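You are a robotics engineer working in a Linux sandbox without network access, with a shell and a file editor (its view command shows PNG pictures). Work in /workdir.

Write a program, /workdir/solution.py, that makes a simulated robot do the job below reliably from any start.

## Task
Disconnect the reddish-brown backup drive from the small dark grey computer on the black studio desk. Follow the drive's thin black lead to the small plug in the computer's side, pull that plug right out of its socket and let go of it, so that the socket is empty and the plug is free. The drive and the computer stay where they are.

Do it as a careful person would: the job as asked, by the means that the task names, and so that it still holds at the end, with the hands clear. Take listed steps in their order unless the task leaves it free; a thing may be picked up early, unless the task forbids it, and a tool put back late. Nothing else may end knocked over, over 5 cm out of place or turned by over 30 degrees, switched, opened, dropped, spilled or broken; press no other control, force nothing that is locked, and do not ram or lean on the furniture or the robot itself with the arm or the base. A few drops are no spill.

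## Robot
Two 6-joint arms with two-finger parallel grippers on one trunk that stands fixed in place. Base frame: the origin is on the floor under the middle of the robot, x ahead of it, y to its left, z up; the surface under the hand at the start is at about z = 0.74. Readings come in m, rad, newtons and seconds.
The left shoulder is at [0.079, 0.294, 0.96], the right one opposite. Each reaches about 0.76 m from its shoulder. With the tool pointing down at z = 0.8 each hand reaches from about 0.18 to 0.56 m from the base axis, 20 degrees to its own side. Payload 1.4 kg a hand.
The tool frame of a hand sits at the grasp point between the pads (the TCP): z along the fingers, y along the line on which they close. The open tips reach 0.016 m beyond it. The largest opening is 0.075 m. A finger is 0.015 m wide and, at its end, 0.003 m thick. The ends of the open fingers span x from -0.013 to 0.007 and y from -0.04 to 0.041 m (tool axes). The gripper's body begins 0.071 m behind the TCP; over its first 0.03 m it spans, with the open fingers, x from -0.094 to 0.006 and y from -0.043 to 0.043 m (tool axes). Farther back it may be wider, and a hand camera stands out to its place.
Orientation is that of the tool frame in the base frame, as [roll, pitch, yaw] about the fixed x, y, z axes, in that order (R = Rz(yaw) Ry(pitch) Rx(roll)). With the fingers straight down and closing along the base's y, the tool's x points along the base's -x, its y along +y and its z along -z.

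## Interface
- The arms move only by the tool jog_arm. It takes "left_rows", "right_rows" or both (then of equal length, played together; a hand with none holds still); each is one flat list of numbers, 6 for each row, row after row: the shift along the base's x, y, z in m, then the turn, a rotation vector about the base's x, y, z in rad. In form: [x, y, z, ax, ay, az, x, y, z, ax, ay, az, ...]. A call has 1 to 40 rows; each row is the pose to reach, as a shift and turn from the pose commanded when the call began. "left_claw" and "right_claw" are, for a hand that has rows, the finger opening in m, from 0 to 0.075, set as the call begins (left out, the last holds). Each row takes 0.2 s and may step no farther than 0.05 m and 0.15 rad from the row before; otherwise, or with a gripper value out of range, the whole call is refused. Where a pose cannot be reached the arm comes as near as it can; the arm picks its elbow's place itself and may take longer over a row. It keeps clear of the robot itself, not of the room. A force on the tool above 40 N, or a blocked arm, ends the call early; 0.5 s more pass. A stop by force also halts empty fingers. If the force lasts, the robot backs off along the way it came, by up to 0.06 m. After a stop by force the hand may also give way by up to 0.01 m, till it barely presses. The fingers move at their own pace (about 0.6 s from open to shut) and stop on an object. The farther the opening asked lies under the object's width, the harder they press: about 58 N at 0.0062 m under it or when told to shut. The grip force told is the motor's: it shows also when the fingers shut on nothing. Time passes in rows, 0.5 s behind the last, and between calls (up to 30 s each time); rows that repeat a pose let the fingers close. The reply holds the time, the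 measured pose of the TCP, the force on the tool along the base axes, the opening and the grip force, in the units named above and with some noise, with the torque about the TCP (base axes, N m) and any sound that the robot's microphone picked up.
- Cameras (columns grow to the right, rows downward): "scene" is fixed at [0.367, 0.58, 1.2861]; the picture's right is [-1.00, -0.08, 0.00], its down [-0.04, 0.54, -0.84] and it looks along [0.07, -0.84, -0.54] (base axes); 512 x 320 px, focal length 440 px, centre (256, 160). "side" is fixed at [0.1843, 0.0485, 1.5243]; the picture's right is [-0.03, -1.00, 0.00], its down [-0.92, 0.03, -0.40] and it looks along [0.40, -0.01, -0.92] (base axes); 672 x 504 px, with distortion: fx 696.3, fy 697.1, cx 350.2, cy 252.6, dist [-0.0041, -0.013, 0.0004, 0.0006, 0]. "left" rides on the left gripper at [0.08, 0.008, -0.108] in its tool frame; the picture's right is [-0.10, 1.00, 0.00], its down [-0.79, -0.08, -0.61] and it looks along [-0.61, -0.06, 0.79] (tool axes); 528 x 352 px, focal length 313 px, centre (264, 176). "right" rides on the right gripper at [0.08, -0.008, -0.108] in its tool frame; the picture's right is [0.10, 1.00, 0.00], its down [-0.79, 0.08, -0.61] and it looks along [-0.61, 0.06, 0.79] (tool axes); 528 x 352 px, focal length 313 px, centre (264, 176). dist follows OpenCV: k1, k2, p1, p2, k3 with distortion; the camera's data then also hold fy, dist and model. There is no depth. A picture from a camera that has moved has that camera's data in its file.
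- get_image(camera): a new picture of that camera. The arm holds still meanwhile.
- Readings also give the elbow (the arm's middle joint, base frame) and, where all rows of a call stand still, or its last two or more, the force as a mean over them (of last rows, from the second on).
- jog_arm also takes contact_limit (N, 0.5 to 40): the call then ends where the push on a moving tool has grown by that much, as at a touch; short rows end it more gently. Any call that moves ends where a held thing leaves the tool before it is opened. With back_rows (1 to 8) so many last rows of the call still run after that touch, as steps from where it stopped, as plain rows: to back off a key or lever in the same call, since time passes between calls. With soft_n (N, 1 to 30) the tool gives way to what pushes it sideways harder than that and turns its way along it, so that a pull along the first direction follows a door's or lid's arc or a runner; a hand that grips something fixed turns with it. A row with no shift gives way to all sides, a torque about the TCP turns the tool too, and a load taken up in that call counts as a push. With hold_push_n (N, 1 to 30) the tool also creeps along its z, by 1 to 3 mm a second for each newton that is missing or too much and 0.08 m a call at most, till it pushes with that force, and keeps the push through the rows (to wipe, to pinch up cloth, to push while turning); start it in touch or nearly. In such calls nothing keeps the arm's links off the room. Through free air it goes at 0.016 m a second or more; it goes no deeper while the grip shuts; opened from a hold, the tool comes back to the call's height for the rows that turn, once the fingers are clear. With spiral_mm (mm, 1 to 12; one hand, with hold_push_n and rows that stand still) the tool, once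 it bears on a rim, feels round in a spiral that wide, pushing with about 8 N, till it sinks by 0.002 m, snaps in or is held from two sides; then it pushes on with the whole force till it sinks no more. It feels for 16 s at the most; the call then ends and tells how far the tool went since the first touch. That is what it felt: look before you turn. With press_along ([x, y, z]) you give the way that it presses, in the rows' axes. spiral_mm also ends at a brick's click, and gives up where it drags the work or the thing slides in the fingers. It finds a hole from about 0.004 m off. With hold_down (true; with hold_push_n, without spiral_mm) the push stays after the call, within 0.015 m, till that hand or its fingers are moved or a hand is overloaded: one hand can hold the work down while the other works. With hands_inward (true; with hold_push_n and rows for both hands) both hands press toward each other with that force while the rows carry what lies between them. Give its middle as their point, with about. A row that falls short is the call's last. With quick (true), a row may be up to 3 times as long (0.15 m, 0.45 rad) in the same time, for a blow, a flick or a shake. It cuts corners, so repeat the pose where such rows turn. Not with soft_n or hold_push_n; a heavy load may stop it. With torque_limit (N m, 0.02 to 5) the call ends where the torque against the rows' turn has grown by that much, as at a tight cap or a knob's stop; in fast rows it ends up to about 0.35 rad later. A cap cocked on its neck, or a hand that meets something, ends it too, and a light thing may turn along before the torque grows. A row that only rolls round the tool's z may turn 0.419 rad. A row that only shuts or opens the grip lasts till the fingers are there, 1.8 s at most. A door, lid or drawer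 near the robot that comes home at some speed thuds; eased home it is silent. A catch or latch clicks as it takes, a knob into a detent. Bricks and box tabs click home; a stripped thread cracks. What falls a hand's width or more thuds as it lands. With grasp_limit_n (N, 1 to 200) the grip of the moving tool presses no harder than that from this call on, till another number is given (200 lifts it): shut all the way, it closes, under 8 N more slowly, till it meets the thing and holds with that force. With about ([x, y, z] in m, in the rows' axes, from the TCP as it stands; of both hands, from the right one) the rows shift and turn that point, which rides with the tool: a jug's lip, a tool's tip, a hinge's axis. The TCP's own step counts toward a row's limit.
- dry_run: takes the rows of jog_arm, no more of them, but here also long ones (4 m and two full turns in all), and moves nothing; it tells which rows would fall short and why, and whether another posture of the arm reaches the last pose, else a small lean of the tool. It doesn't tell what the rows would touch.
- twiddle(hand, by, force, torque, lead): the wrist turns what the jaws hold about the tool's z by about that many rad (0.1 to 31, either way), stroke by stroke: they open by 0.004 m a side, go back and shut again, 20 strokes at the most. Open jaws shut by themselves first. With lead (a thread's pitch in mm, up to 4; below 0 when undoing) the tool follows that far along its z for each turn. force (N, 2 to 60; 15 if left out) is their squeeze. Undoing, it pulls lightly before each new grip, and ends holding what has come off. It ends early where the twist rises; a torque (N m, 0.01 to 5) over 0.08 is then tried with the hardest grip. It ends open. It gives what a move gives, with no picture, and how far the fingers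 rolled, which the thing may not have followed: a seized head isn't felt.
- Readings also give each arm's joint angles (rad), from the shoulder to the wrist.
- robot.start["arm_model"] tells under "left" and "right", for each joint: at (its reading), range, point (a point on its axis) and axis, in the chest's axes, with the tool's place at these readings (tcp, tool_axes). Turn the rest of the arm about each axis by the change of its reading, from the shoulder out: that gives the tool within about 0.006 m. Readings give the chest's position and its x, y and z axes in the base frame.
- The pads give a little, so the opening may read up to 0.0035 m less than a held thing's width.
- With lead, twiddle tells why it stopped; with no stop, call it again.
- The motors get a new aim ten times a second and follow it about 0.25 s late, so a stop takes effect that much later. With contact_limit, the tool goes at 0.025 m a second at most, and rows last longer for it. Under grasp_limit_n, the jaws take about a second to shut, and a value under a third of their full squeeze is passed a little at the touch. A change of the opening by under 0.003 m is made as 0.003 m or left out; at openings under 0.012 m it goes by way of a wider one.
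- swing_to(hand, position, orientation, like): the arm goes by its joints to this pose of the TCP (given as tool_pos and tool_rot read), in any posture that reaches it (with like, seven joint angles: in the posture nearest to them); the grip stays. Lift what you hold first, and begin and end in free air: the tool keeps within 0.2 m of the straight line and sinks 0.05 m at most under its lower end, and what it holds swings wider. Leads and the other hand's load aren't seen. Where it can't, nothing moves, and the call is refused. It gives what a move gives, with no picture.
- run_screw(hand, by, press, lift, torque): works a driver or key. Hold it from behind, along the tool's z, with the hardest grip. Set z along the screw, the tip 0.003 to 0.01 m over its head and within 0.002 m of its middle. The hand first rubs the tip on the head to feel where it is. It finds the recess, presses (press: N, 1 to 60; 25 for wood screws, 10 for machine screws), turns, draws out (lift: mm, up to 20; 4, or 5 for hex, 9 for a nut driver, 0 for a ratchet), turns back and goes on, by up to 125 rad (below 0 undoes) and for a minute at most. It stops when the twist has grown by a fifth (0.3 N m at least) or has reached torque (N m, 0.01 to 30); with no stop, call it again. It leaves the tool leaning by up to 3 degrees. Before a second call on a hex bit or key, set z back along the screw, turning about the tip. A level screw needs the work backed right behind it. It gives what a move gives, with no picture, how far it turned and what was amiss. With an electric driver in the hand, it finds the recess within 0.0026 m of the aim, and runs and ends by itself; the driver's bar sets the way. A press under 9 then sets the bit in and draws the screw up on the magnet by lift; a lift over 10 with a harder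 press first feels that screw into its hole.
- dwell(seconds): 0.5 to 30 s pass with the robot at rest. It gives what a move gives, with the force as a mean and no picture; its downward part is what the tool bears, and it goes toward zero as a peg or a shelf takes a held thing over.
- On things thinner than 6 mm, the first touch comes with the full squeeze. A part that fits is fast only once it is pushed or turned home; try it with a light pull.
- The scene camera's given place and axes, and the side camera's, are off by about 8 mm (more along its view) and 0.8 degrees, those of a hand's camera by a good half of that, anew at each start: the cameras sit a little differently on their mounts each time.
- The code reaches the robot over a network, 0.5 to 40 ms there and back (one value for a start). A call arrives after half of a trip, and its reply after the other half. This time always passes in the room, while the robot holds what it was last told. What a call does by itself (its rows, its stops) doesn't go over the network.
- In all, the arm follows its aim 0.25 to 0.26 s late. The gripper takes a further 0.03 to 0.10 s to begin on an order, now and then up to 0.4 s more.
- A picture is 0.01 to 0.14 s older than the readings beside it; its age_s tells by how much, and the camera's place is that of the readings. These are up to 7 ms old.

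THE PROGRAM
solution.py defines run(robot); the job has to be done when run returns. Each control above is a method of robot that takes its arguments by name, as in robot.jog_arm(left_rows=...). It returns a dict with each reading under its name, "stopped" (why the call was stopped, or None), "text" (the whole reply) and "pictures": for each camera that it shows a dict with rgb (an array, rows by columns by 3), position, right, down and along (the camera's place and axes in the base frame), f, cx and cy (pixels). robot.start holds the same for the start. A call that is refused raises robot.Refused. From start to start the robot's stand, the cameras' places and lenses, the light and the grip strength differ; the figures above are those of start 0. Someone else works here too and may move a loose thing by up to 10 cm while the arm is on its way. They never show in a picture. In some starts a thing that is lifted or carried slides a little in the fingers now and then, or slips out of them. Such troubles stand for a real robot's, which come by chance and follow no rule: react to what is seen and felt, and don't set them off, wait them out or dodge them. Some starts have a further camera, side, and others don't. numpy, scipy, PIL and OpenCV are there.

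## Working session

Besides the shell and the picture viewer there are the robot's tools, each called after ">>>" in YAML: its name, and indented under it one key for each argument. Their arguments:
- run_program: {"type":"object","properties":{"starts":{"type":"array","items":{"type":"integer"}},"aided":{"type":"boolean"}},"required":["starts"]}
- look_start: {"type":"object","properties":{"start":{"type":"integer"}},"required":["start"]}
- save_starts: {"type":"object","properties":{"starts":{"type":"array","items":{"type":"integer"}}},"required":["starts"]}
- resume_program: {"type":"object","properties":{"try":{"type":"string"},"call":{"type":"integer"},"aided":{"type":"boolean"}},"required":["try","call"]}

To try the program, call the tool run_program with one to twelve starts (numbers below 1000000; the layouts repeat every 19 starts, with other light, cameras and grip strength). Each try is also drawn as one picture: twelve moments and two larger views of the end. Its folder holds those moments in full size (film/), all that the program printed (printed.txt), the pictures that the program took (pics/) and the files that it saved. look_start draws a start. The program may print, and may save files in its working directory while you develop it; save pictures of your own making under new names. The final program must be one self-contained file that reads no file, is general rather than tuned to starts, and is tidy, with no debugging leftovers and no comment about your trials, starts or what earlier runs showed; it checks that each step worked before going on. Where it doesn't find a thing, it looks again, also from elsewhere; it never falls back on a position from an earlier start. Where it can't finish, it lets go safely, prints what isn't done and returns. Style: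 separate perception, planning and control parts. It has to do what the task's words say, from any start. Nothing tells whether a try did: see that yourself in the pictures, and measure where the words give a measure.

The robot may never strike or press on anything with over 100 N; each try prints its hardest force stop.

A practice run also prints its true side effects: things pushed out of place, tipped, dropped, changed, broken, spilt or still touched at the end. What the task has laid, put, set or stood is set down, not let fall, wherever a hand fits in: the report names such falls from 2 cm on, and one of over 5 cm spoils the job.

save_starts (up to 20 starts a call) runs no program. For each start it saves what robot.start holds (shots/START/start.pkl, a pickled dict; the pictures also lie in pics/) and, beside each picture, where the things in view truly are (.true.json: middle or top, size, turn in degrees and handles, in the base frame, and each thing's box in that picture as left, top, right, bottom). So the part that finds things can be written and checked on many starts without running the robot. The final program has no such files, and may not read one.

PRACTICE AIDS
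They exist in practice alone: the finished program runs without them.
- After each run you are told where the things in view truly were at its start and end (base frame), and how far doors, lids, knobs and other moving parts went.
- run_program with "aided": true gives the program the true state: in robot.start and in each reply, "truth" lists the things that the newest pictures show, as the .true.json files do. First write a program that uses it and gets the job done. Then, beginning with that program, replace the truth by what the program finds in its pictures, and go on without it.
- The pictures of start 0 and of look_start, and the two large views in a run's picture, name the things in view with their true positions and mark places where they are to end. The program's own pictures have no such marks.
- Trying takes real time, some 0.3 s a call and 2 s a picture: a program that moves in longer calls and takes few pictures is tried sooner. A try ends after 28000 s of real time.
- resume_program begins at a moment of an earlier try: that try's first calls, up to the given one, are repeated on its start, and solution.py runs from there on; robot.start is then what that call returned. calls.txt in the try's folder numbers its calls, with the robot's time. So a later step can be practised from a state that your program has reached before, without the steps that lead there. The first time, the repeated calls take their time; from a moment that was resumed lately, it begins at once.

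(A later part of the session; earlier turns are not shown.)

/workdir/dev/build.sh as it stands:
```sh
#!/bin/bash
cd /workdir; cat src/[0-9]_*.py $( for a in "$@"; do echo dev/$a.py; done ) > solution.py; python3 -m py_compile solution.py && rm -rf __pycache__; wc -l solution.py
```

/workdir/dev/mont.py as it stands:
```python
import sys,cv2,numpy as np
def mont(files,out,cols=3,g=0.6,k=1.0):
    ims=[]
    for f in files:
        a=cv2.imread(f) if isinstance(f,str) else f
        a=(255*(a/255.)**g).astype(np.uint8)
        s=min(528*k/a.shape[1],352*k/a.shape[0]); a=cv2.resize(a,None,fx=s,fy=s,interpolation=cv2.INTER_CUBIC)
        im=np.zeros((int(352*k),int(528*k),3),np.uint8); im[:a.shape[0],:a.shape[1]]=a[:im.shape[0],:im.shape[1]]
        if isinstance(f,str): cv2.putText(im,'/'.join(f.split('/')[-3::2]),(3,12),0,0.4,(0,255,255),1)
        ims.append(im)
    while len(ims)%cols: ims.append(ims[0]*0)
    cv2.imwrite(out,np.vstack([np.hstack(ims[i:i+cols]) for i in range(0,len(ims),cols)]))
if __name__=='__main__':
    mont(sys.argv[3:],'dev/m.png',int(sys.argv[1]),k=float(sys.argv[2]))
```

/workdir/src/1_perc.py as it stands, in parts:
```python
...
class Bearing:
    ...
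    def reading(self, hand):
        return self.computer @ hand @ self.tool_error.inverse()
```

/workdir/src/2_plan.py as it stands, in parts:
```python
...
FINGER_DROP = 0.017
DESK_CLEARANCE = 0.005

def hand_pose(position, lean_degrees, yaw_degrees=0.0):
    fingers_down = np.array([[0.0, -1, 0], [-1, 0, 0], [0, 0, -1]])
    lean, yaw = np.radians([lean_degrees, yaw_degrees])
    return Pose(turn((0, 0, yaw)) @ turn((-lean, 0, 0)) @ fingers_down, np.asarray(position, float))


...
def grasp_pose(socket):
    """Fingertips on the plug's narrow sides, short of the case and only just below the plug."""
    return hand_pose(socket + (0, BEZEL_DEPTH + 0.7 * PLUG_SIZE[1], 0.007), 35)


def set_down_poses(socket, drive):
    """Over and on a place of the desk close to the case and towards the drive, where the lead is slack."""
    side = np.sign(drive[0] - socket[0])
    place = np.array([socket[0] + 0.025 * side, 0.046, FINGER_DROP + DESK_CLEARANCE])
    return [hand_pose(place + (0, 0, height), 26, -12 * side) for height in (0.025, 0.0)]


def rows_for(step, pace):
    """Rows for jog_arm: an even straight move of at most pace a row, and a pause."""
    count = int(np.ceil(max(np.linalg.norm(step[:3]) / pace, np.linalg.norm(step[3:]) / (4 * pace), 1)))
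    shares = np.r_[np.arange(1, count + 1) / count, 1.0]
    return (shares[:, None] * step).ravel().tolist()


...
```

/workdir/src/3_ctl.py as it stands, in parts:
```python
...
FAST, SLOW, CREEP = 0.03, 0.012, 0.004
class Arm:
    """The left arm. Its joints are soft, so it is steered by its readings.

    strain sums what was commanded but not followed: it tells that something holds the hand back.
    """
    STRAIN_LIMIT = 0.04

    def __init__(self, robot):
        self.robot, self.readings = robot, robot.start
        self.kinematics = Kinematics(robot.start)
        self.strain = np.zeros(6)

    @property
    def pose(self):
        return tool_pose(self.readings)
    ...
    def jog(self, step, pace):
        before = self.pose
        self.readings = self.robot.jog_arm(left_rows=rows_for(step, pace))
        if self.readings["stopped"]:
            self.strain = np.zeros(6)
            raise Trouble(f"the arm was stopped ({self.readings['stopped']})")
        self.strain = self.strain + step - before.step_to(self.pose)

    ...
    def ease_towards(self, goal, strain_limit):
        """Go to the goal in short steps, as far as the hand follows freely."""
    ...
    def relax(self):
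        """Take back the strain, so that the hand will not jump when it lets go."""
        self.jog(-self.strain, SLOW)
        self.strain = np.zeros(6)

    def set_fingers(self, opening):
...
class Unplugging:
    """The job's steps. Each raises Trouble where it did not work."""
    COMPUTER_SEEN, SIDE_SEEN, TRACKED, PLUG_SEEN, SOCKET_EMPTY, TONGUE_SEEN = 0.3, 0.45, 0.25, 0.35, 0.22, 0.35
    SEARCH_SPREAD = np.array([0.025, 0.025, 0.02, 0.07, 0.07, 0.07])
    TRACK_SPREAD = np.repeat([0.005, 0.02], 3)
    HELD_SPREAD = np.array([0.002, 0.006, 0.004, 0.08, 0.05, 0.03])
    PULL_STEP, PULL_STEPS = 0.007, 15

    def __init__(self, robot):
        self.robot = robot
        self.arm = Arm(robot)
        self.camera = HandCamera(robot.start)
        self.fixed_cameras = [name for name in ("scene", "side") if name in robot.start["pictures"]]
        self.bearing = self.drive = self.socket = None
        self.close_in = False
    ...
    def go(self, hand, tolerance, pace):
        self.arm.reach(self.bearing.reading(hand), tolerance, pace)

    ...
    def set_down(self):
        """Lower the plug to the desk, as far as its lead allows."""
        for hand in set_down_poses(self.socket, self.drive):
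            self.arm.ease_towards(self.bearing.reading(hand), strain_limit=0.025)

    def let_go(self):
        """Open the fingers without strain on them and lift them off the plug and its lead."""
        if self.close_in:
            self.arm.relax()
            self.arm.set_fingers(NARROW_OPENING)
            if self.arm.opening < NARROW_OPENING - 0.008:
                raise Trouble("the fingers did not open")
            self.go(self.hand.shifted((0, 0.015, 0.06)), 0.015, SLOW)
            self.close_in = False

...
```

```bash
cd /workdir; cat runs/008_start5/out.txt | cut -c1-190; for s in 3 4; do sed -n '/== set_down/,/== socket_is/p' runs/008_start$s/out.txt | cut -c1-190; done
```

```text
== locate
     fit 0.37
     fit 0.40
     find_computer (array([529.8, -27.5, 740. ]), array([  33. , -133.1]), 0.4)
== find_plug
   jog [198.8 -72.8 -89.6] 4.8 hand [-30.1 104.6 153.8] lean 59 close [ 6.6 -0.8] strain [ 0.1  0.4 -3.8] F [-3.0, -0.5, 1.3] op 0.0751 j5,7 0.808 1.63
     fit 0.69
     fit 0.65
   SIGHT 4.8 hand [-13.2 111.4 153.8] lean 56 close [4.5 5.4] strain [ 0.1  0.4 -3.8] F [-3.0, -0.5, 1.3] op 0.0751 j5,7 0.808 1.63
     find_socket (array([-36.,   0.,  49.]), 0.53)
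== approach
   fingers 7.3 hand [-12.5 111.4 153.2] lean 56 close [4.2 5.3] strain [ 0.1  0.4 -3.8] F [0.6, 0.3, 0.7] op 0.0359 j5,7 0.796 1.639
   jog [-22.7 -49.8 -34.2] 9.2 hand [-36.3  64.2 112.2] lean 46 close [-0.4  1.6] strain [ 0.3 -2.2  6.8] F [4.0, -0.1, -1.1] op 0.0359 j5,7 0.367 1.918
   jog [ 0.3 -2.2  6.8] 10.1 hand [-35.5  61.9 118.9] lean 45 close [-0.3 -0.2] strain [-0.2 -2.1  7. ] F [4.6, -0.1, -0.7] op 0.0359 j5,7 0.367 1.918
     fit 0.51
     fit 0.59
   SIGHT 10.1 hand [-34.2  67.8 114.9] lean 44 close [-0.3  0.1] strain [-0.2 -2.1  7. ] F [4.6, -0.1, -0.7] op 0.0359 j5,7 0.367 1.918
   jog [ -1.3 -30.8 -31.9] 12.3 hand [-37.8  37.4  90.8] lean 38 close [ 0.5 -1.1] strain [ 1.8 -0.3 -7.8] F [-4.0, 1.6, 1.1] op 0.0359 j5,7 0.358 1.962
   jog [ 1.8 -0.3 -7.8] 13.2 hand [-35.1  36.4  82.6] lean 38 close [0. 0.] strain [ 1.   0.2 -7.4] F [-3.7, 1.9, -0.1] op 0.0359 j5,7 0.36 1.974
     fit 0.46
     fit 0.42
   SIGHT 13.2 hand [-35.2  37.4  82.1] lean 38 close [0.3 0.1] strain [ 1.   0.2 -7.4] F [-3.7, 1.9, -0.1] op 0.0359 j5,7 0.36 1.974
   jog [ -0.6 -14.4 -26.1] 15.2 hand [-35.2  22.5  58.3] lean 35 close [ 0.  -0.1] strain [-0.8  0.5 -2.3] F [-6.1, 1.7, 2.5] op 0.0359 j5,7 0.339 2.005
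   jog [-0.8  0.5 -2.3] 16.2 hand [-34.1  22.4  56.5] lean 35 close [ 0.2 -0.4] strain [-2.6  1.  -2.8] F [-1.5, 0.0, 0.3] op 0.0359 j5,7 0.339 1.998
     fit 0.50
     fit 0.39
   SIGHT 16.2 hand [-34.6  22.4  55.4] lean 35 close [0.4 0.2] strain [-2.6  1.  -2.8] F [-1.5, 0.0, 0.3] op 0.0359 j5,7 0.339 1.998
== pull
   fingers 18.6 hand [-35.4  22.5  55.1] lean 35 close [0.4 0.7] strain [-2.6  1.  -2.8] F [-4.0, 1.6, 1.4] op 0.0151 j5,7 0.349 2.002
   jog [-0.1  7.   0. ] 19.7 hand [-33.8  25.1  55. ] lean 35 close [0.1 0.7] strain [-1.7  4.4  0.1] F [0.3, -1.6, 0.7] op 0.0151 j5,7 0.349 2.0
   jog [-0.1  7.   0. ] 20.8 hand [-33.6  25.7  55.2] lean 35 close [0.1 0.7] strain [-2.  10.8 -0.1] F [3.5, -5.3, 0.0] op 0.0151 j5,7 0.346 2.0
   jog [-0.1  7.   0. ] 21.9 hand [-33.3  26.6  55.4] lean 36 close [0.1 0.4] strain [-2.4 16.9 -0.3] F [5.9, -8.2, -0.2] op 0.0151 j5,7 0.33 1.997
   jog [-0.1  7.   0. ] 23.0 hand [-33.2  27.5  55.3] lean 37 close [ 0.4 -0.1] strain [-2.6 23.  -0.2] F [5.4, -11.5, -0.2] op 0.0151 j5,7 0.309 1.99
   jog [-0.1  7.   0. ] 24.2 hand [-33.2  28.5  55.4] lean 37 close [ 0.7 -0.4] strain [-2.7 29.  -0.3] F [6.6, -13.6, 0.0] op 0.0151 j5,7 0.3 1.983
   jog [-0.1  7.   0. ] 25.4 hand [-24.7  52.9  64.6] lean 38 close [ 1.4 -3. ] strain [-10.9  11.5  -9.5] F [1.4, -2.8, 2.2] op 0.0151 j5,7 0.307 1.901
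     fit 0.46
     fit 0.55
   tongue True
== set_down
   jog [ 7.1 -3.4 -9.1] 28.4 hand [-22.1  52.3  56.8] lean 31 close [ 6.4 -0.7] strain [ -6.4   8.6 -10.8] F [-4.4, 0.6, 2.6] op 0.0151 j5,7 0.569 1.787
   jog [ 8.4 -4.6 -7.3] 30.5 hand [-15.3  48.6  46.5] lean 26 close [10.   0.3] strain [-4.9  7.6 -7.8] F [-0.8, -1.1, 2.1] op 0.0151 j5,7 0.737 1.714
   jog [ 4.3 -2.5  0.5] 31.8 hand [-12.6  48.7  44.8] lean 25 close [11.3  0.5] strain [-3.3  5.  -5.6] F [-6.4, 1.1, 1.6] op 0.0151 j5,7 0.789 1.686
   jog [ 1.6 -2.6  2.2] 32.8 hand [-12.1  47.7  44.1] lean 25 close [12.1  0.7] strain [-2.2  3.3 -2.8] F [-5.7, 1.3, 1.1] op 0.0151 j5,7 0.815 1.672
   jog [ 1.1 -1.7  2.9] 33.8 hand [-10.6  47.4  42.5] lean 25 close [12.   0.1] strain [-2.5  1.9  1.7] F [-5.3, 1.1, 1.2] op 0.0151 j5,7 0.796 1.674
   jog [-0.4 -1.4  4.5] 34.9 hand [-12.2  45.4  42.8] lean 25 close [12.1  0.2] strain [-1.3  2.4  5.9] F [5.9, -1.9, -0.7] op 0.0151 j5,7 0.791 1.676
   jog [1.2 0.6 4.2] 36.0 hand [-12.7  46.4  43.4] lean 25 close [12.1  0.4] strain [0.4 2.1 9.4] F [0.9, -0.2, -2.2] op 0.0151 j5,7 0.798 1.676
   jog [ 1.7 -0.3  3.6] 36.9 hand [-13.1  46.3  44.9] lean 25 close [11.9  0.7] strain [ 2.6  1.9 11.5] F [4.8, -2.4, -1.8] op 0.0151 j5,7 0.803 1.681
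   jog [  1.1  -0.1 -11.9] 38.5 hand [-10.4  46.   43.7] lean 25 close [11.7 -0.1] strain [1.  2.  0.7] F [1.8, -0.2, 0.8] op 0.0151 j5,7 0.782 1.681
   jog [ -0.3  -0.  -12. ] 39.8 hand [-6.4 44.3 38.9] lean 26 close [11.6 -1.5] strain [-3.4  3.5 -6.5] F [-3.7, 0.6, 3.2] op 0.0151 j5,7 0.742 1.682
   jog [ -3.2   1.1 -11.5] 41.1 hand [-5.7 40.5 34.4] lean 27 close [12.1 -2. ] strain [ -7.3   8.4 -13.5] F [-3.0, -1.5, 3.6] op 0.0151 j5,7 0.724 1.677
   jog [ -4.4   4.4 -10.2] 42.4 hand [-6.4 38.6 31.2] lean 27 close [12.5 -2. ] strain [-11.1  14.7 -20.5] F [-4.6, -0.3, 4.6] op 0.0151 j5,7 0.714 1.676
== let_go
   jog [ 11.1 -14.7  20.5] 43.7 hand [-4.2 33.2 30.9] lean 28 close [12.5 -3.5] strain [-2.2  5.4  0.3] F [3.2, -1.3, 0.8] op 0.0151 j5,7 0.672 1.684
   fingers 45.5 hand [-6.8 35.9 28.9] lean 27 close [12.4 -2.6] strain [0. 0. 0.] F [0.3, 0.6, 0.4] op 0.0362 j5,7 0.689 1.682
   jog [-0.2 15.  60. ] 47.4 hand [-10.3  51.5  79.6] lean 27 close [12.1 -1.2] strain [ 3.6 -0.6  9.3] F [4.2, -1.6, -1.4] op 0.0362 j5,7 0.838 1.66
== socket_is_empty
   jog [-20.5  53.2  70.4] 49.1 hand [-28.9 106.2 149.6] lean 59 close [ 5.7 -0. ] strain [-1.  -1.2  0.4] F [4.9, -0.8, -1.7] op 0.0362 j5,7 0.548 1.681
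   fingers 50.9 hand [-29.  106.3 150.5] lean 59 close [ 5.9 -0.1] strain [-1.  -1.2  0.4] F [2.0, -0.4, -0.9] op 0.0751 j5,7 0.548 1.681
     fit 0.73
     fit 0.69
   SIGHT 50.9 hand [-28.8  99.6 155.1] lean 59 close [ 4.9 -0.3] strain [-1.  -1.2  0.4] F [2.0, -0.4, -0.9] op 0.0751 j5,7 0.548 1.681
     plug_in_socket -0.01
== withdraw
== let_go
   jog [-211.6  145.7   83.9] 55.3 hand [-235.8  249.   243.7] lean -1 close [57.   0.7] strain [-2.2 -0.3 -4.7] F [4.7, -1.2, 1.6] op 0.0751 j5,7 1.344 0.328
== set_down
   jog [ 9.   1.7 -7.8] 27.2 hand [-18.1  50.7  57.4] lean 29 close [ 6.5 -1.2] strain [-6.9  6.7 -7. ] F [-3.6, -0.6, 2.1] op 0.015 j5,7 1.045 1.714
   jog [ 7.5 -3.9 -8.6] 28.9 hand [-10.2  45.5  46.5] lean 26 close [ 9.6 -1.9] strain [-7.3  8.  -4.6] F [8.0, -3.6, 0.2] op 0.015 j5,7 1.183 1.67
   jog [  0.6   0.2 -12. ] 30.5 hand [-8.8 41.7 41.4] lean 27 close [10.7 -2.6] strain [ -8.1  12.  -11.5] F [1.8, -2.2, 2.5] op 0.015 j5,7 1.204 1.653
   jog [ -0.1   2.6 -11.7] 31.8 hand [-4.9 38.1 31.7] lean 28 close [11.1 -3.5] strain [-12.1  18.2 -13.5] F [4.6, -5.0, 2.7] op 0.015 j5,7 1.229 1.646
== let_go
   jog [ 12.1 -18.2  13.5] 33.2 hand [-2.5 28.3 39. ] lean 29 close [11.4 -5.8] strain [-2.4  9.8 -7.3] F [-11.4, 0.7, 2.8] op 0.015 j5,7 1.105 1.656
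   fingers 34.9 hand [-3.4 33.9 32.9] lean 28 close [10.7 -4.6] strain [0. 0. 0.] F [5.5, -1.3, 0.6] op 0.036 j5,7 1.129 1.663
   jog [ 0.1 15.  60. ] 36.9 hand [-8.3 50.1 77.3] lean 27 close [10.3 -2.6] strain [ 5.  -1.2 15.6] F [1.9, -1.5, -1.3] op 0.036 j5,7 1.269 1.642
   jog [ 5.  -1.2 15.6] 38.0 hand [-0.5 50.4 97.5] lean 28 close [10.6 -5.2] strain [ 2.1 -2.6 11. ] F [5.9, -1.0, -1.6] op 0.036 j5,7 1.319 1.632
== socket_is_empty
== set_down
== let_go
   jog [ 13.6 -19.4  14.5] 29.9 hand [-22.4  55.6  69.4] lean 39 close [ 1.5 -4.1] strain [1.2 2.6 0.3] F [-6.7, 0.8, 1.8] op 0.0151 j5,7 0.559 1.883
   fingers 31.6 hand [-23.3  56.1  68.5] lean 39 close [ 1.5 -3.9] strain [0. 0. 0.] F [-5.2, 1.3, 1.0] op 0.0362 j5,7 0.564 1.883
   jog [-0.1 15.  60. ] 33.5 hand [-29.5  72.4 109.1] lean 38 close [ 1.3 -1.6] strain [ 6.2 -1.3 19.4] F [0.1, -0.4, -2.4] op 0.0362 j5,7 0.724 1.857
   jog [ 6.2 -1.3 19.4] 34.7 hand [-21.8  71.4 127.5] lean 39 close [ 1.3 -4. ] strain [ 4.7 -1.6 20.4] F [1.8, -0.7, -1.3] op 0.0362 j5,7 0.728 1.854
== socket_is_empty
```

```bash
cd /workdir; python3 dev/mont.py 4 0.9 $(for s in 3 4 5; do ls runs/008_start$s/pics/*left.png | tail -4; done)
```

```text
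(no output)
```

View /workdir/dev/m.png

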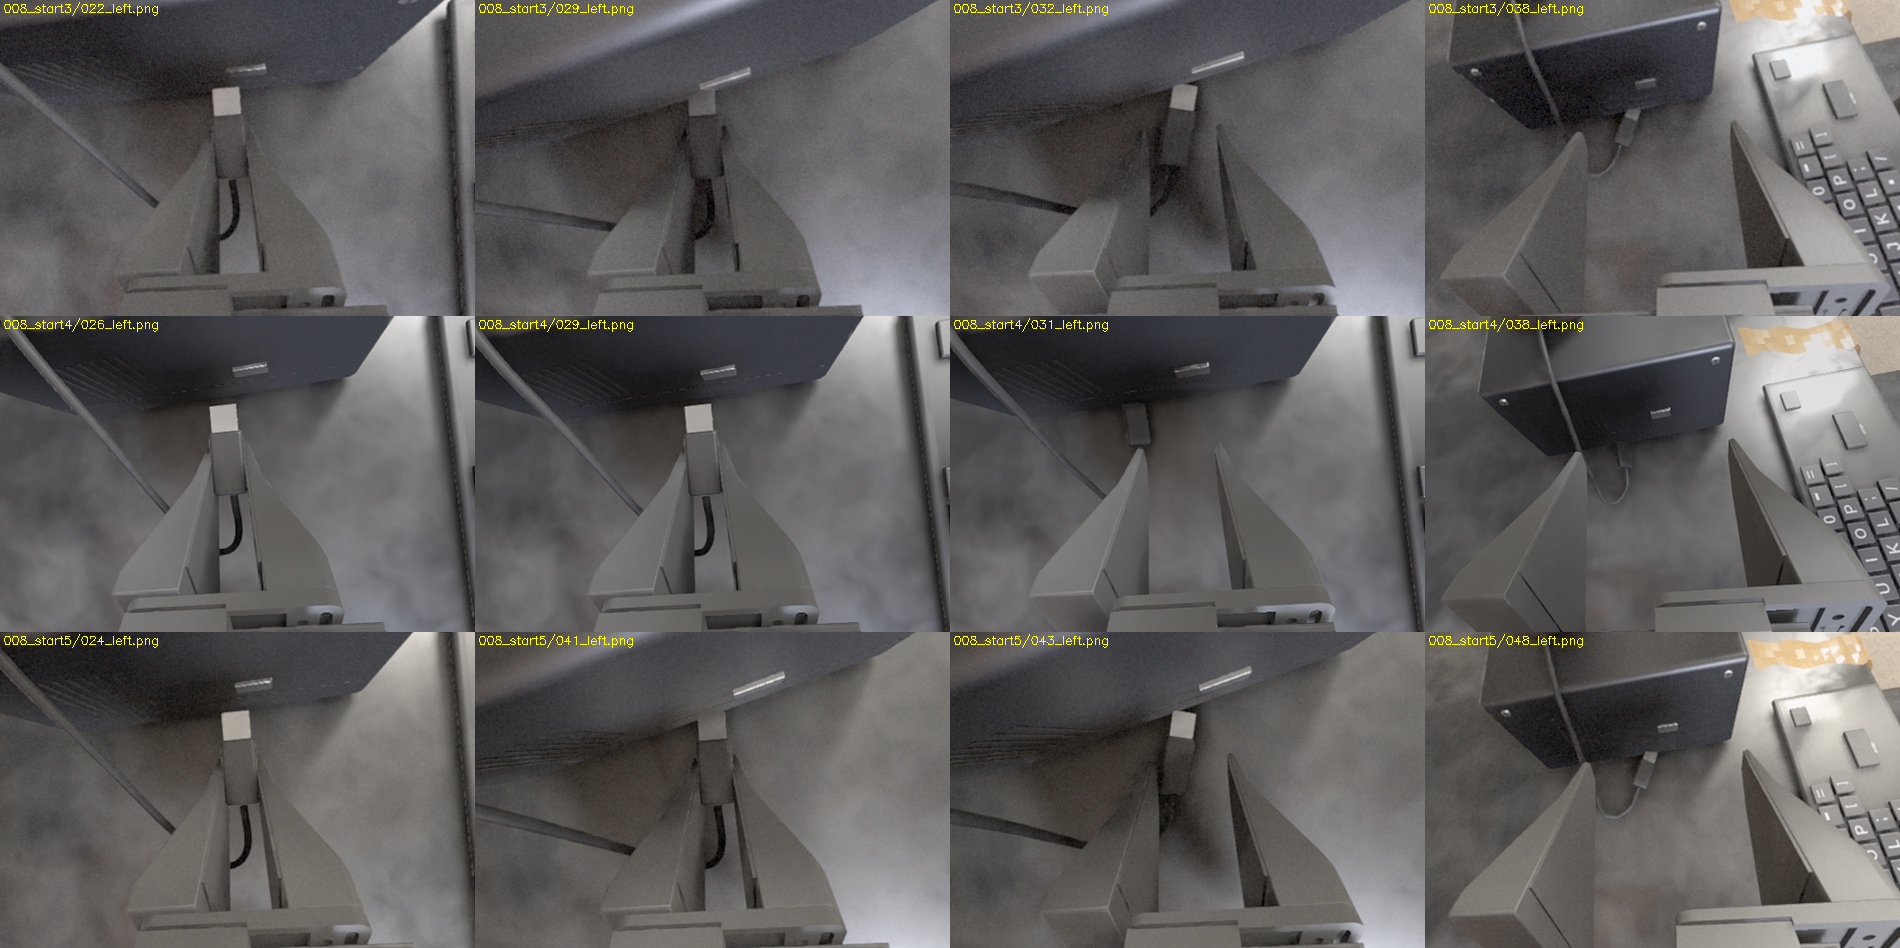

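```bash
cd /workdir
python3 - <<'E'
s=open('/workdir/src/2_plan.py').read()
i=s.index('def set_down_poses'); j=s.index('def rows_for')
s=s[:i]+'''def set_down_pose(socket, drive):
    """Just over the desk, close to the case and towards the drive, where the lead has the most slack."""
    side = np.sign(drive[0] - socket[0])
    return hand_pose((socket[0] + 0.04 * side, 0.046, FINGER_DROP + DESK_CLEARANCE), 24, -12 * side)


'''+s[j:]
s=s.replace('DESK_CLEARANCE = 0.005','DESK_CLEARANCE = 0.009').replace('PLUG_SIZE[1], 0.007), 35)','PLUG_SIZE[1], 0.008), 35)')
open('/workdir/src/2_plan.py','w').write(s)
s=open('/workdir/src/3_ctl.py').read()
s=s.replace('''        for hand in set_down_poses(self.socket, self.drive):
            self.arm.ease_towards(self.bearing.reading(hand), strain_limit=0.025)
''','''        self.arm.relax()
        self.arm.ease_towards(self.bearing.reading(set_down_pose(self.socket, self.drive)), strain_limit=0.025)
''')
s=s.replace('''        """Take back the strain, so that the hand will not jump when it lets go."""
        self.jog(-self.strain, SLOW)
        self.strain = np.zeros(6)
''','''        """Take back the strain beyond what the joints' friction holds, so that the hand will not jump."""
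        excess = np.linalg.norm(self.strain[:3]) - self.FRICTION_STRAIN
        if excess > 0:
            self.jog(-self.strain * excess / (excess + self.FRICTION_STRAIN), SLOW)
''').replace("    STRAIN_LIMIT = 0.04\n","    STRAIN_LIMIT, FRICTION_STRAIN = 0.04, 0.012\n").replace("0.007, 15","0.007, 18")
open('/workdir/src/3_ctl.py','w').write(s)
E
dev/build.sh debug
```

```text
717 solution.py
```

>>> run_program:
  starts: [3,4,5]

```text
start 3: the program ran to its end; ended at 50 s after 36 calls; force stops 0; side effects: none; picture: runs/009_start3/film.png
truly, at the start (base frame, m): backup drive plug middle [0.535, 0.032, 0.79], turned 81.0 degrees; trackpad middle [0.368, -0.225, 0.744], turned -93.0 degrees; lock key middle [0.4, 0.005, 0.753], slid to -0.0 (shut 0.0, open 0.003); typing key full stop middle [0.346, 0.135, 0.753], slid to -0.0 (shut 0.0, open 0.002); typing key comma middle [0.346, 0.156, 0.753], slid to -0.0 (shut 0.0, open 0.002); typing key solidus middle [0.346, 0.113, 0.753], slid to -0.0 (shut 0.0, open 0.002); typing key m middle [0.346, 0.178, 0.753], slid to -0.0 (shut 0.0, open 0.002); typing key l middle [0.366, 0.141, 0.753], slid to -0.0 (shut 0.0, open 0.002); typing key k middle [0.366, 0.162, 0.753], slid to -0.0 (shut 0.0, open 0.002); typing key semicolon middle [0.366, 0.119, 0.753], slid to -0.0 (shut 0.0, open 0.002); space bar middle [0.325, 0.21, 0.753], slid to -0.0 (shut 0.0, open 0.003); typing key n middle [0.346, 0.199, 0.753], slid to -0.0 (shut 0.0, open 0.002); typing key j middle [0.366, 0.184, 0.753], slid to -0.0 (shut 0.0, open 0.002); typing key o middle [0.386, 0.147, 0.753], slid to -0.0 (shut 0.0, open 0.002); typing key p middle [0.386, 0.125, 0.753], slid to -0.0 (shut 0.0, open 0.002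); enter key middle [0.357, 0.05, 0.753], slid to -0.0 (shut 0.0, open 0.003)
truly, at the end (base frame, m): backup drive plug middle [0.572, 0.04, 0.747], turned 154.0 degrees; space bar middle [0.325, 0.21, 0.753], slid to -0.0 (shut 0.0, open 0.003); trackpad middle [0.368, -0.225, 0.744], turned -93.0 degrees; typing key n middle [0.346, 0.199, 0.753], slid to -0.0 (shut 0.0, open 0.002); typing key b middle [0.346, 0.221, 0.753], slid to -0.0 (shut 0.0, open 0.002); typing key m middle [0.346, 0.178, 0.753], slid to -0.0 (shut 0.0, open 0.002); typing key v middle [0.346, 0.242, 0.753], slid to -0.0 (shut 0.0, open 0.002); typing key comma middle [0.346, 0.156, 0.753], slid to -0.0 (shut 0.0, open 0.002); typing key c middle [0.346, 0.264, 0.753], slid to -0.0 (shut 0.0, open 0.002); typing key h middle [0.366, 0.205, 0.753], slid to -0.0 (shut 0.0, open 0.002); typing key g middle [0.366, 0.227, 0.753], slid to -0.0 (shut 0.0, open 0.002); typing key j middle [0.366, 0.184, 0.753], slid to -0.0 (shut 0.0, open 0.002); typing key f middle [0.366, 0.248, 0.753], slid to -0.0 (shut 0.0, open 0.002); typing key full stop middle [0.346, 0.135, 0.753], slid to -0.0 (shut 0.0, open 0.002); typing key k middle [0.366, 0.162, 0.753], slid to -0.0 (shut 0.0, open 0.002); lock key middle [0.4, 0.005, 0.753], slid to -0.0 (shut 0.0, open 0.003)
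truly, parts that move: lock key slides from 0 (shut) to 3 (open) mm: -0 at the start, -0 to -0 on the way, -0 at the end; typing key full stop slides from 0 (shut) to 2 (open) mm: -0 at the start, -0 to -0 on the way, -0 at the end; typing key comma slides from 0 (shut) to 2 (open) mm: -0 at the start, -0 to -0 on the way, -0 at the end; typing key solidus slides from 0 (shut) to 2 (open) mm: -0 at the start, -0 to -0 on the way, -0 at the end; typing key m slides from 0 (shut) to 2 (open) mm: -0 at the start, -0 to -0 on the way, -0 at the end; typing key l slides from 0 (shut) to 2 (open) mm: -0 at the start, -0 to -0 on the way, -0 at the end; typing key k slides from 0 (shut) to 2 (open) mm: -0 at the start, -0 to -0 on the way, -0 at the end; typing key semicolon slides from 0 (shut) to 2 (open) mm: -0 at the start, -0 to -0 on the way, -0 at the end
The socket is empty and the plug is free.

start 4: the program ran to its end; ended at 52 s after 39 calls; force stops 0; side effects: none; picture: runs/009_start4/film.png
truly, at the start (base frame, m): backup drive plug middle [0.535, -0.018, 0.79], turned 81.0 degrees; typing key j middle [0.366, 0.134, 0.753], slid to -0.0 (shut 0.0, open 0.002); typing key h middle [0.366, 0.155, 0.753], slid to -0.0 (shut 0.0, open 0.002); typing key u middle [0.386, 0.14, 0.753], slid to -0.0 (shut 0.0, open 0.002); typing key n middle [0.346, 0.149, 0.753], slid to -0.0 (shut 0.0, open 0.002); typing key y middle [0.386, 0.161, 0.753], slid to -0.0 (shut 0.0, open 0.002); typing key m middle [0.346, 0.128, 0.753], slid to -0.0 (shut 0.0, open 0.002); typing key i middle [0.386, 0.118, 0.753], slid to -0.0 (shut 0.0, open 0.002); typing key k middle [0.366, 0.112, 0.753], slid to -0.0 (shut 0.0, open 0.002); typing key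 g middle [0.366, 0.177, 0.753], slid to -0.0 (shut 0.0, open 0.002); typing key b middle [0.346, 0.171, 0.753], slid to -0.0 (shut 0.0, open 0.002); typing key seven middle [0.406, 0.146, 0.753], slid to -0.0 (shut 0.0, open 0.002); typing key t middle [0.386, 0.183, 0.753], slid to -0.0 (shut 0.0, open 0.002); typing key eight middle [0.406, 0.124, 0.753], slid to -0.0 (shut 0.0, open 0.002); typing key comma middle [0.346, 0.106, 0.753], slid to -0.0 (shut 0.0, open 0.002); typing key six middle [0.406, 0.167, 0.753], slid to -0.0 (shut 0.0, open 0.002)
truly, at the end (base frame, m): backup drive plug middle [0.574, -0.007, 0.748], turned 159.0 degrees; lock key middle [0.4, -0.045, 0.753], slid to -0.0 (shut 0.0, open 0.003); space bar middle [0.325, 0.16, 0.753], slid to -0.0 (shut 0.0, open 0.003); typing key c middle [0.346, 0.214, 0.753], slid to -0.0 (shut 0.0, open 0.002); typing key v middle [0.346, 0.192, 0.753], slid to -0.0 (shut 0.0, open 0.002); typing key x middle [0.346, 0.235, 0.753], slid to -0.0 (shut 0.0, open 0.002); typing key b middle [0.346, 0.171, 0.753], slid to -0.0 (shut 0.0, open 0.002); enter key middle [0.357, 0.0, 0.753], slid to -0.0 (shut 0.0, open 0.003); typing key f middle [0.366, 0.198, 0.753], slid to -0.0 (shut 0.0, open 0.002); typing key d middle [0.366, 0.22, 0.753], slid to -0.0 (shut 0.0, open 0.002); typing key n middle [0.346, 0.149, 0.753], slid to -0.0 (shut 0.0, open 0.002); typing key g middle [0.366, 0.177, 0.753], slid to -0.0 (shut 0.0, open 0.002); typing key h middle [0.366, 0.155, 0.753], slid to -0.0 (shut 0.0, open 0.002); typing key m middle [0.346, 0.128, 0.753], slid to -0.0 (shut 0.0, open 0.002); typing key t middle [0.386, 0.183, 0.753], slid to -0.0 (shut 0.0, open 0.002); typing key j middle [0.366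, 0.134, 0.753], slid to -0.0 (shut 0.0, open 0.002)
truly, parts that move: typing key j slides from 0 (shut) to 2 (open) mm: -0 at the start, -0 to -0 on the way, -0 at the end; typing key h slides from 0 (shut) to 2 (open) mm: -0 at the start, -0 to -0 on the way, -0 at the end; typing key u slides from 0 (shut) to 2 (open) mm: -0 at the start, -0 to -0 on the way, -0 at the end; typing key n slides from 0 (shut) to 2 (open) mm: -0 at the start, -0 to -0 on the way, -0 at the end; typing key y slides from 0 (shut) to 2 (open) mm: -0 at the start, -0 to -0 on the way, -0 at the end; typing key m slides from 0 (shut) to 2 (open) mm: -0 at the start, -0 to -0 on the way, -0 at the end; typing key i slides from 0 (shut) to 2 (open) mm: -0 at the start, -0 to -0 on the way, -0 at the end; typing key k slides from 0 (shut) to 2 (open) mm: -0 at the start, -0 to -0 on the way, -0 at the end
The socket is empty and the plug is free.

start 5: the program ran to its end; ended at 47 s after 35 calls; force stops 0; side effects: none; picture: runs/009_start5/film.png
truly, at the start (base frame, m): backup drive plug middle [0.485, -0.018, 0.79], turned 81.0 degrees; backup start button middle [0.526, -0.22, 0.889], slid to -0.0 (shut 0.0, open 0.003); backup drive middle [0.56, -0.17, 0.912], turned -90.0 degrees; trackpad middle [0.318, -0.275, 0.744], turned -93.0 degrees; computer middle [0.52, -0.15, 0.797], turned -90.0 degrees; typing key n middle [0.296, 0.149, 0.753], slid to -0.0 (shut 0.0, open 0.002); typing key h middle [0.316, 0.155, 0.753], slid to -0.0 (shut 0.0, open 0.002); typing key b middle [0.296, 0.171, 0.753], slid to -0.0 (shut 0.0, open 0.002); typing key g middle [0.316, 0.177, 0.753], slid to -0.0 (shut 0.0, open 0.002); typing key j middle [0.316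, 0.134, 0.753], slid to -0.0 (shut 0.0, open 0.002); space bar middle [0.275, 0.16, 0.753], slid to -0.0 (shut 0.0, open 0.003); typing key m middle [0.296, 0.128, 0.753], slid to -0.0 (shut 0.0, open 0.002); typing key y middle [0.336, 0.161, 0.753], slid to -0.0 (shut 0.0, open 0.002); typing key v middle [0.296, 0.192, 0.753], slid to -0.0 (shut 0.0, open 0.002); typing key u middle [0.336, 0.14, 0.753], slid to -0.0 (shut 0.0, open 0.002); typing key t middle [0.336, 0.183, 0.753], slid to -0.0 (shut 0.0, open 0.002)
truly, at the end (base frame, m): backup drive plug middle [0.52, -0.003, 0.747], turned 147.0 degrees; backup start button middle [0.526, -0.22, 0.889], slid to -0.0 (shut 0.0, open 0.003); backup drive middle [0.56, -0.17, 0.912], turned -90.0 degrees; trackpad middle [0.318, -0.275, 0.744], turned -93.0 degrees; computer middle [0.52, -0.15, 0.797], turned -90.0 degrees; typing key x middle [0.296, 0.235, 0.753], slid to -0.0 (shut 0.0, open 0.002); typing key v middle [0.296, 0.192, 0.753], slid to -0.0 (shut 0.0, open 0.002); typing key f middle [0.316, 0.198, 0.753], slid to -0.0 (shut 0.0, open 0.002); typing key z middle [0.296, 0.257, 0.753], slid to -0.0 (shut 0.0, open 0.002); typing key b middle [0.296, 0.171, 0.753], slid to -0.0 (shut 0.0, open 0.002); typing key s middle [0.316, 0.241, 0.753], slid to -0.0 (shut 0.0, open 0.002); space bar middle [0.275, 0.16, 0.753], slid to -0.0 (shut 0.0, open 0.003); lock key middle [0.35, -0.045, 0.753], slid to -0.0 (shut 0.0, open 0.003); typing key g middle [0.316, 0.177, 0.753], slid to -0.0 (shut 0.0, open 0.002); typing key r middle [0.336, 0.204, 0.753], slid to -0.0 (shut 0.0, open 0.002); typing key e middle [0.336, 0.226, 0.753], slid to -0.0 (shut 0.0, open 0.002)
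truly, parts that move: backup start button slides from 0 (shut) to 3 (open) mm: -0 at the start, -0 to -0 on the way, -0 at the end; typing key n slides from 0 (shut) to 2 (open) mm: -0 at the start, -0 to -0 on the way, -0 at the end; typing key h slides from 0 (shut) to 2 (open) mm: -0 at the start, -0 to -0 on the way, -0 at the end; typing key b slides from 0 (shut) to 2 (open) mm: -0 at the start, -0 to -0 on the way, -0 at the end; typing key g slides from 0 (shut) to 2 (open) mm: -0 at the start, -0 to -0 on the way, -0 at the end; typing key j slides from 0 (shut) to 2 (open) mm: -0 at the start, -0 to -0 on the way, -0 at the end; space bar slides from 0 (shut) to 3 (open) mm: -0 at the start, -0 to -0 on the way, -0 at the end; typing key m slides from 0 (shut) to 2 (open) mm: -0 at the start, -0 to -0 on the way, -0 at the end
The socket is empty and the plug is free.
```

```bash
cd /workdir; for s in 3 4 5; do sed -n '/== set_down/,/== socket_is/p' runs/009_start$s/out.txt | cut -c1-190; done;  python3 dev/mont.py 3 1.0 $(for s in 3 4 5; do ls runs/009_start$s/pics/*left.png | tail -3; done)
```

```text
== set_down
   jog [ 1.9 -2.6  0.3] 24.9 hand [-27.   44.9  60.2] lean 37 close [ 0.1 -2.4] strain [-5.8  9.7 -1.3] F [4.9, -2.6, 0.0] op 0.0153 j5,7 0.696 1.848
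   jog [ 8.2  0.3 -8.8] 26.7 hand [-19.5  48.3  58.5] lean 34 close [ 1.6 -2.5] strain [-5.1  6.6 -8.4] F [-5.6, -0.6, 1.6] op 0.0153 j5,7 0.799 1.812
   jog [ 7.2 -0.7 -9.6] 28.2 hand [-13.   46.2  49.7] lean 31 close [ 3.9 -3.2] strain [-4.4  8.  -9.2] F [-6.9, 0.0, 2.5] op 0.0153 j5,7 0.881 1.768
   jog [ 7.3 -0.1 -9.6] 29.7 hand [-4.5 45.1 42.8] lean 29 close [ 6.  -4.1] strain [ -5.6   9.1 -11.8] F [-5.6, -0.9, 3.6] op 0.0153 j5,7 0.962 1.735
   jog [  5.9   0.6 -10.4] 31.2 hand [ 3.6 43.2 37.2] lean 26 close [ 7.9 -4.6] strain [ -7.8  11.5 -16.6] F [0.7, -2.0, 3.4] op 0.0153 j5,7 1.089 1.705
   jog [  1.4   2.8 -11.2] 32.6 hand [-2.4 44.3 11.7] lean 24 close [ 9.4 -2.5] strain [-0.4 13.2 -2.3] F [5.6, -3.3, 0.0] op 0.0153 j5,7 1.197 1.684
   jog [ 5.5  1.2 10.6] 34.2 hand [ 7.5 39.1 32.4] lean 26 close [ 9.7 -5.6] strain [ -4.8  19.6 -12.5] F [4.3, -3.4, 0.0] op 0.0153 j5,7 1.18 1.676
   jog [-2.5  6.9 -6.4] 35.1 hand [ 5.3 42.2 32. ] lean 25 close [ 9.9 -4.8] strain [ -5.1  23.4 -18.5] F [-2.9, -2.5, 3.6] op 0.0153 j5,7 1.199 1.674
== let_go
   jog [  3.1 -14.1  11.1] 36.4 hand [ 9.3 34.1 39.2] lean 26 close [10.3 -7.3] strain [ -6.   17.4 -14.5] F [-5.9, 0.5, 2.5] op 0.0153 j5,7 1.107 1.676
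   fingers 38.1 hand [ 2.5 42.5 28.6] lean 24 close [ 9.9 -4.7] strain [ -6.   17.4 -14.5] F [-1.7, -0.2, 1.7] op 0.036 j5,7 1.148 1.676
   jog [ 0.1 15.  60. ] 40.1 hand [-1.3 60.1 71.6] lean 24 close [ 9.3 -3. ] strain [ 3.8 -2.6 17. ] F [7.2, -1.6, -2.6] op 0.036 j5,7 1.278 1.658
   jog [ 3.8 -2.6 17. ] 41.2 hand [ 5.5 58.6 97. ] lean 24 close [ 9.6 -5.6] strain [ 0.7 -3.7  8.6] F [3.4, -1.3, -0.2] op 0.036 j5,7 1.337 1.649
== socket_is_empty
== set_down
   jog [ 6.2 -9.5 10.5] 29.9 hand [-27.1  58.6  73.1] lean 39 close [ 1.5 -4. ] strain [-3.   9.4 -7.9] F [-0.5, -1.5, 0.9] op 0.0151 j5,7 0.559 1.88
   jog [ 6.5 -2.6 -9.8] 31.4 hand [-22.   56.2  65.8] lean 36 close [ 2.7 -3.5] strain [ -1.6   9.1 -10.4] F [-4.6, 0.4, 2.7] op 0.0151 j5,7 0.646 1.857
   jog [ 6.4 -2.5 -9.8] 32.9 hand [-15.4  52.8  56.3] lean 34 close [ 4.1 -3.8] strain [ -1.9  10.  -10.7] F [-5.3, 0.1, 2.4] op 0.0151 j5,7 0.723 1.829
   jog [ 6.4 -2.2 -9.9] 34.4 hand [-8.6 49.4 48.3] lean 31 close [ 5.5 -4.3] strain [ -2.3  11.2 -12.7] F [-5.7, -1.1, 2.3] op 0.0151 j5,7 0.796 1.805
   jog [  5.9  -1.6 -10.4] 36.0 hand [-2.5 45.5 40.2] lean 29 close [ 7.5 -4.9] strain [ -2.6  13.5 -14.9] F [-7.2, 0.6, 3.1] op 0.0151 j5,7 0.887 1.77
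   jog [  5.    0.4 -10.9] 37.5 hand [ 3.5 42.4 34.3] lean 26 close [ 8.8 -5. ] strain [ -3.6  17.  -19.9] F [-6.1, 0.1, 4.7] op 0.0151 j5,7 1.023 1.751
== let_go
   jog [ 1.9 -9.3 10.9] 38.6 hand [ 1.  36.2 31.3] lean 27 close [ 9.4 -5.2] strain [ 0.8 13.9 -6. ] F [2.1, -2.6, 1.5] op 0.0151 j5,7 0.998 1.751
   fingers 40.3 hand [-1.1 43.1 24.4] lean 25 close [ 8.9 -4. ] strain [ 0.8 13.9 -6. ] F [4.5, -2.5, 0.8] op 0.0362 j5,7 1.009 1.754
   jog [-0.1 15.  60. ] 42.3 hand [-7.5 64.1 68.6] lean 24 close [ 8.2 -1.6] strain [ 6.4 -6.  15.8] F [-4.5, 1.0, -0.6] op 0.0362 j5,7 1.126 1.735
   jog [ 6.4 -6.  15.8] 43.4 hand [ 2.9 59.9 89.5] lean 25 close [ 8.5 -4.5] strain [ 2.4 -7.8 10.7] F [10.0, -3.2, -1.3] op 0.0362 j5,7 1.159 1.728
== socket_is_empty
== set_down
   jog [ 3.7 -3.5  1.8] 25.4 hand [-25.5  52.8  64.5] lean 38 close [ 1.2 -2.9] strain [-6.4  8.7 -3.9] F [-1.4, -2.2, 0.4] op 0.0151 j5,7 0.321 1.906
   jog [ 7.2 -1.5 -9.4] 27.2 hand [-18.1  53.1  58.8] lean 34 close [ 3.4 -2.1] strain [-6.6  6.7 -7.6] F [1.0, -0.4, 0.6] op 0.0151 j5,7 0.452 1.848
   jog [ 6.6 -2.  -9.8] 28.9 hand [-12.   50.8  49.9] lean 31 close [ 5.9 -1.7] strain [-6.1  6.9 -8.5] F [-5.8, 0.5, 2.5] op 0.0151 j5,7 0.571 1.794
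   jog [ 6.6 -1.9 -9.8] 30.6 hand [-4.9 47.4 41.5] lean 28 close [ 8.  -1.4] strain [ -6.6   8.3 -10. ] F [-5.0, -0.1, 3.3] op 0.0151 j5,7 0.67 1.751
   jog [  6.   -0.9 -10.4] 32.3 hand [ 0.4 45.4 31.5] lean 25 close [10.9 -0.2] strain [ -6.    9.4 -10.4] F [-5.4, 0.9, 2.5] op 0.0151 j5,7 0.801 1.698
   jog [ 3.6  0.7 -5.5] 33.6 hand [ 3.8 44.5 28.4] lean 24 close [11.9 -0.7] strain [ -5.8  10.9 -12.8] F [-5.4, 0.5, 3.0] op 0.0151 j5,7 0.836 1.677
== let_go
   jog [ 1.9 -3.5  4.2] 34.6 hand [ 5.1 43.7 28.7] lean 24 close [11.9 -0.8] strain [-5.2  8.2 -8.9] F [-2.0, 0.2, 1.1] op 0.0151 j5,7 0.841 1.677
   fingers 36.3 hand [ 4.2 46.5 24. ] lean 23 close [11.8 -0.5] strain [-5.2  8.2 -8.9] F [0.9, 0.0, 1.3] op 0.0359 j5,7 0.841 1.677
   jog [-0.2 15.  60. ] 38.2 hand [-2.2 64.7 66.5] lean 22 close [11.3  1.8] strain [ 6.5 -3.1 17.5] F [4.9, -2.7, -2.4] op 0.0359 j5,7 0.981 1.655
   jog [ 6.5 -3.1 17.5] 39.4 hand [ 3.6 62.5 83. ] lean 22 close [11.8 -0.1] strain [ 7.1 -4.1 18.5] F [6.2, -1.7, -1.4] op 0.0359 j5,7 0.993 1.648
== socket_is_empty
```

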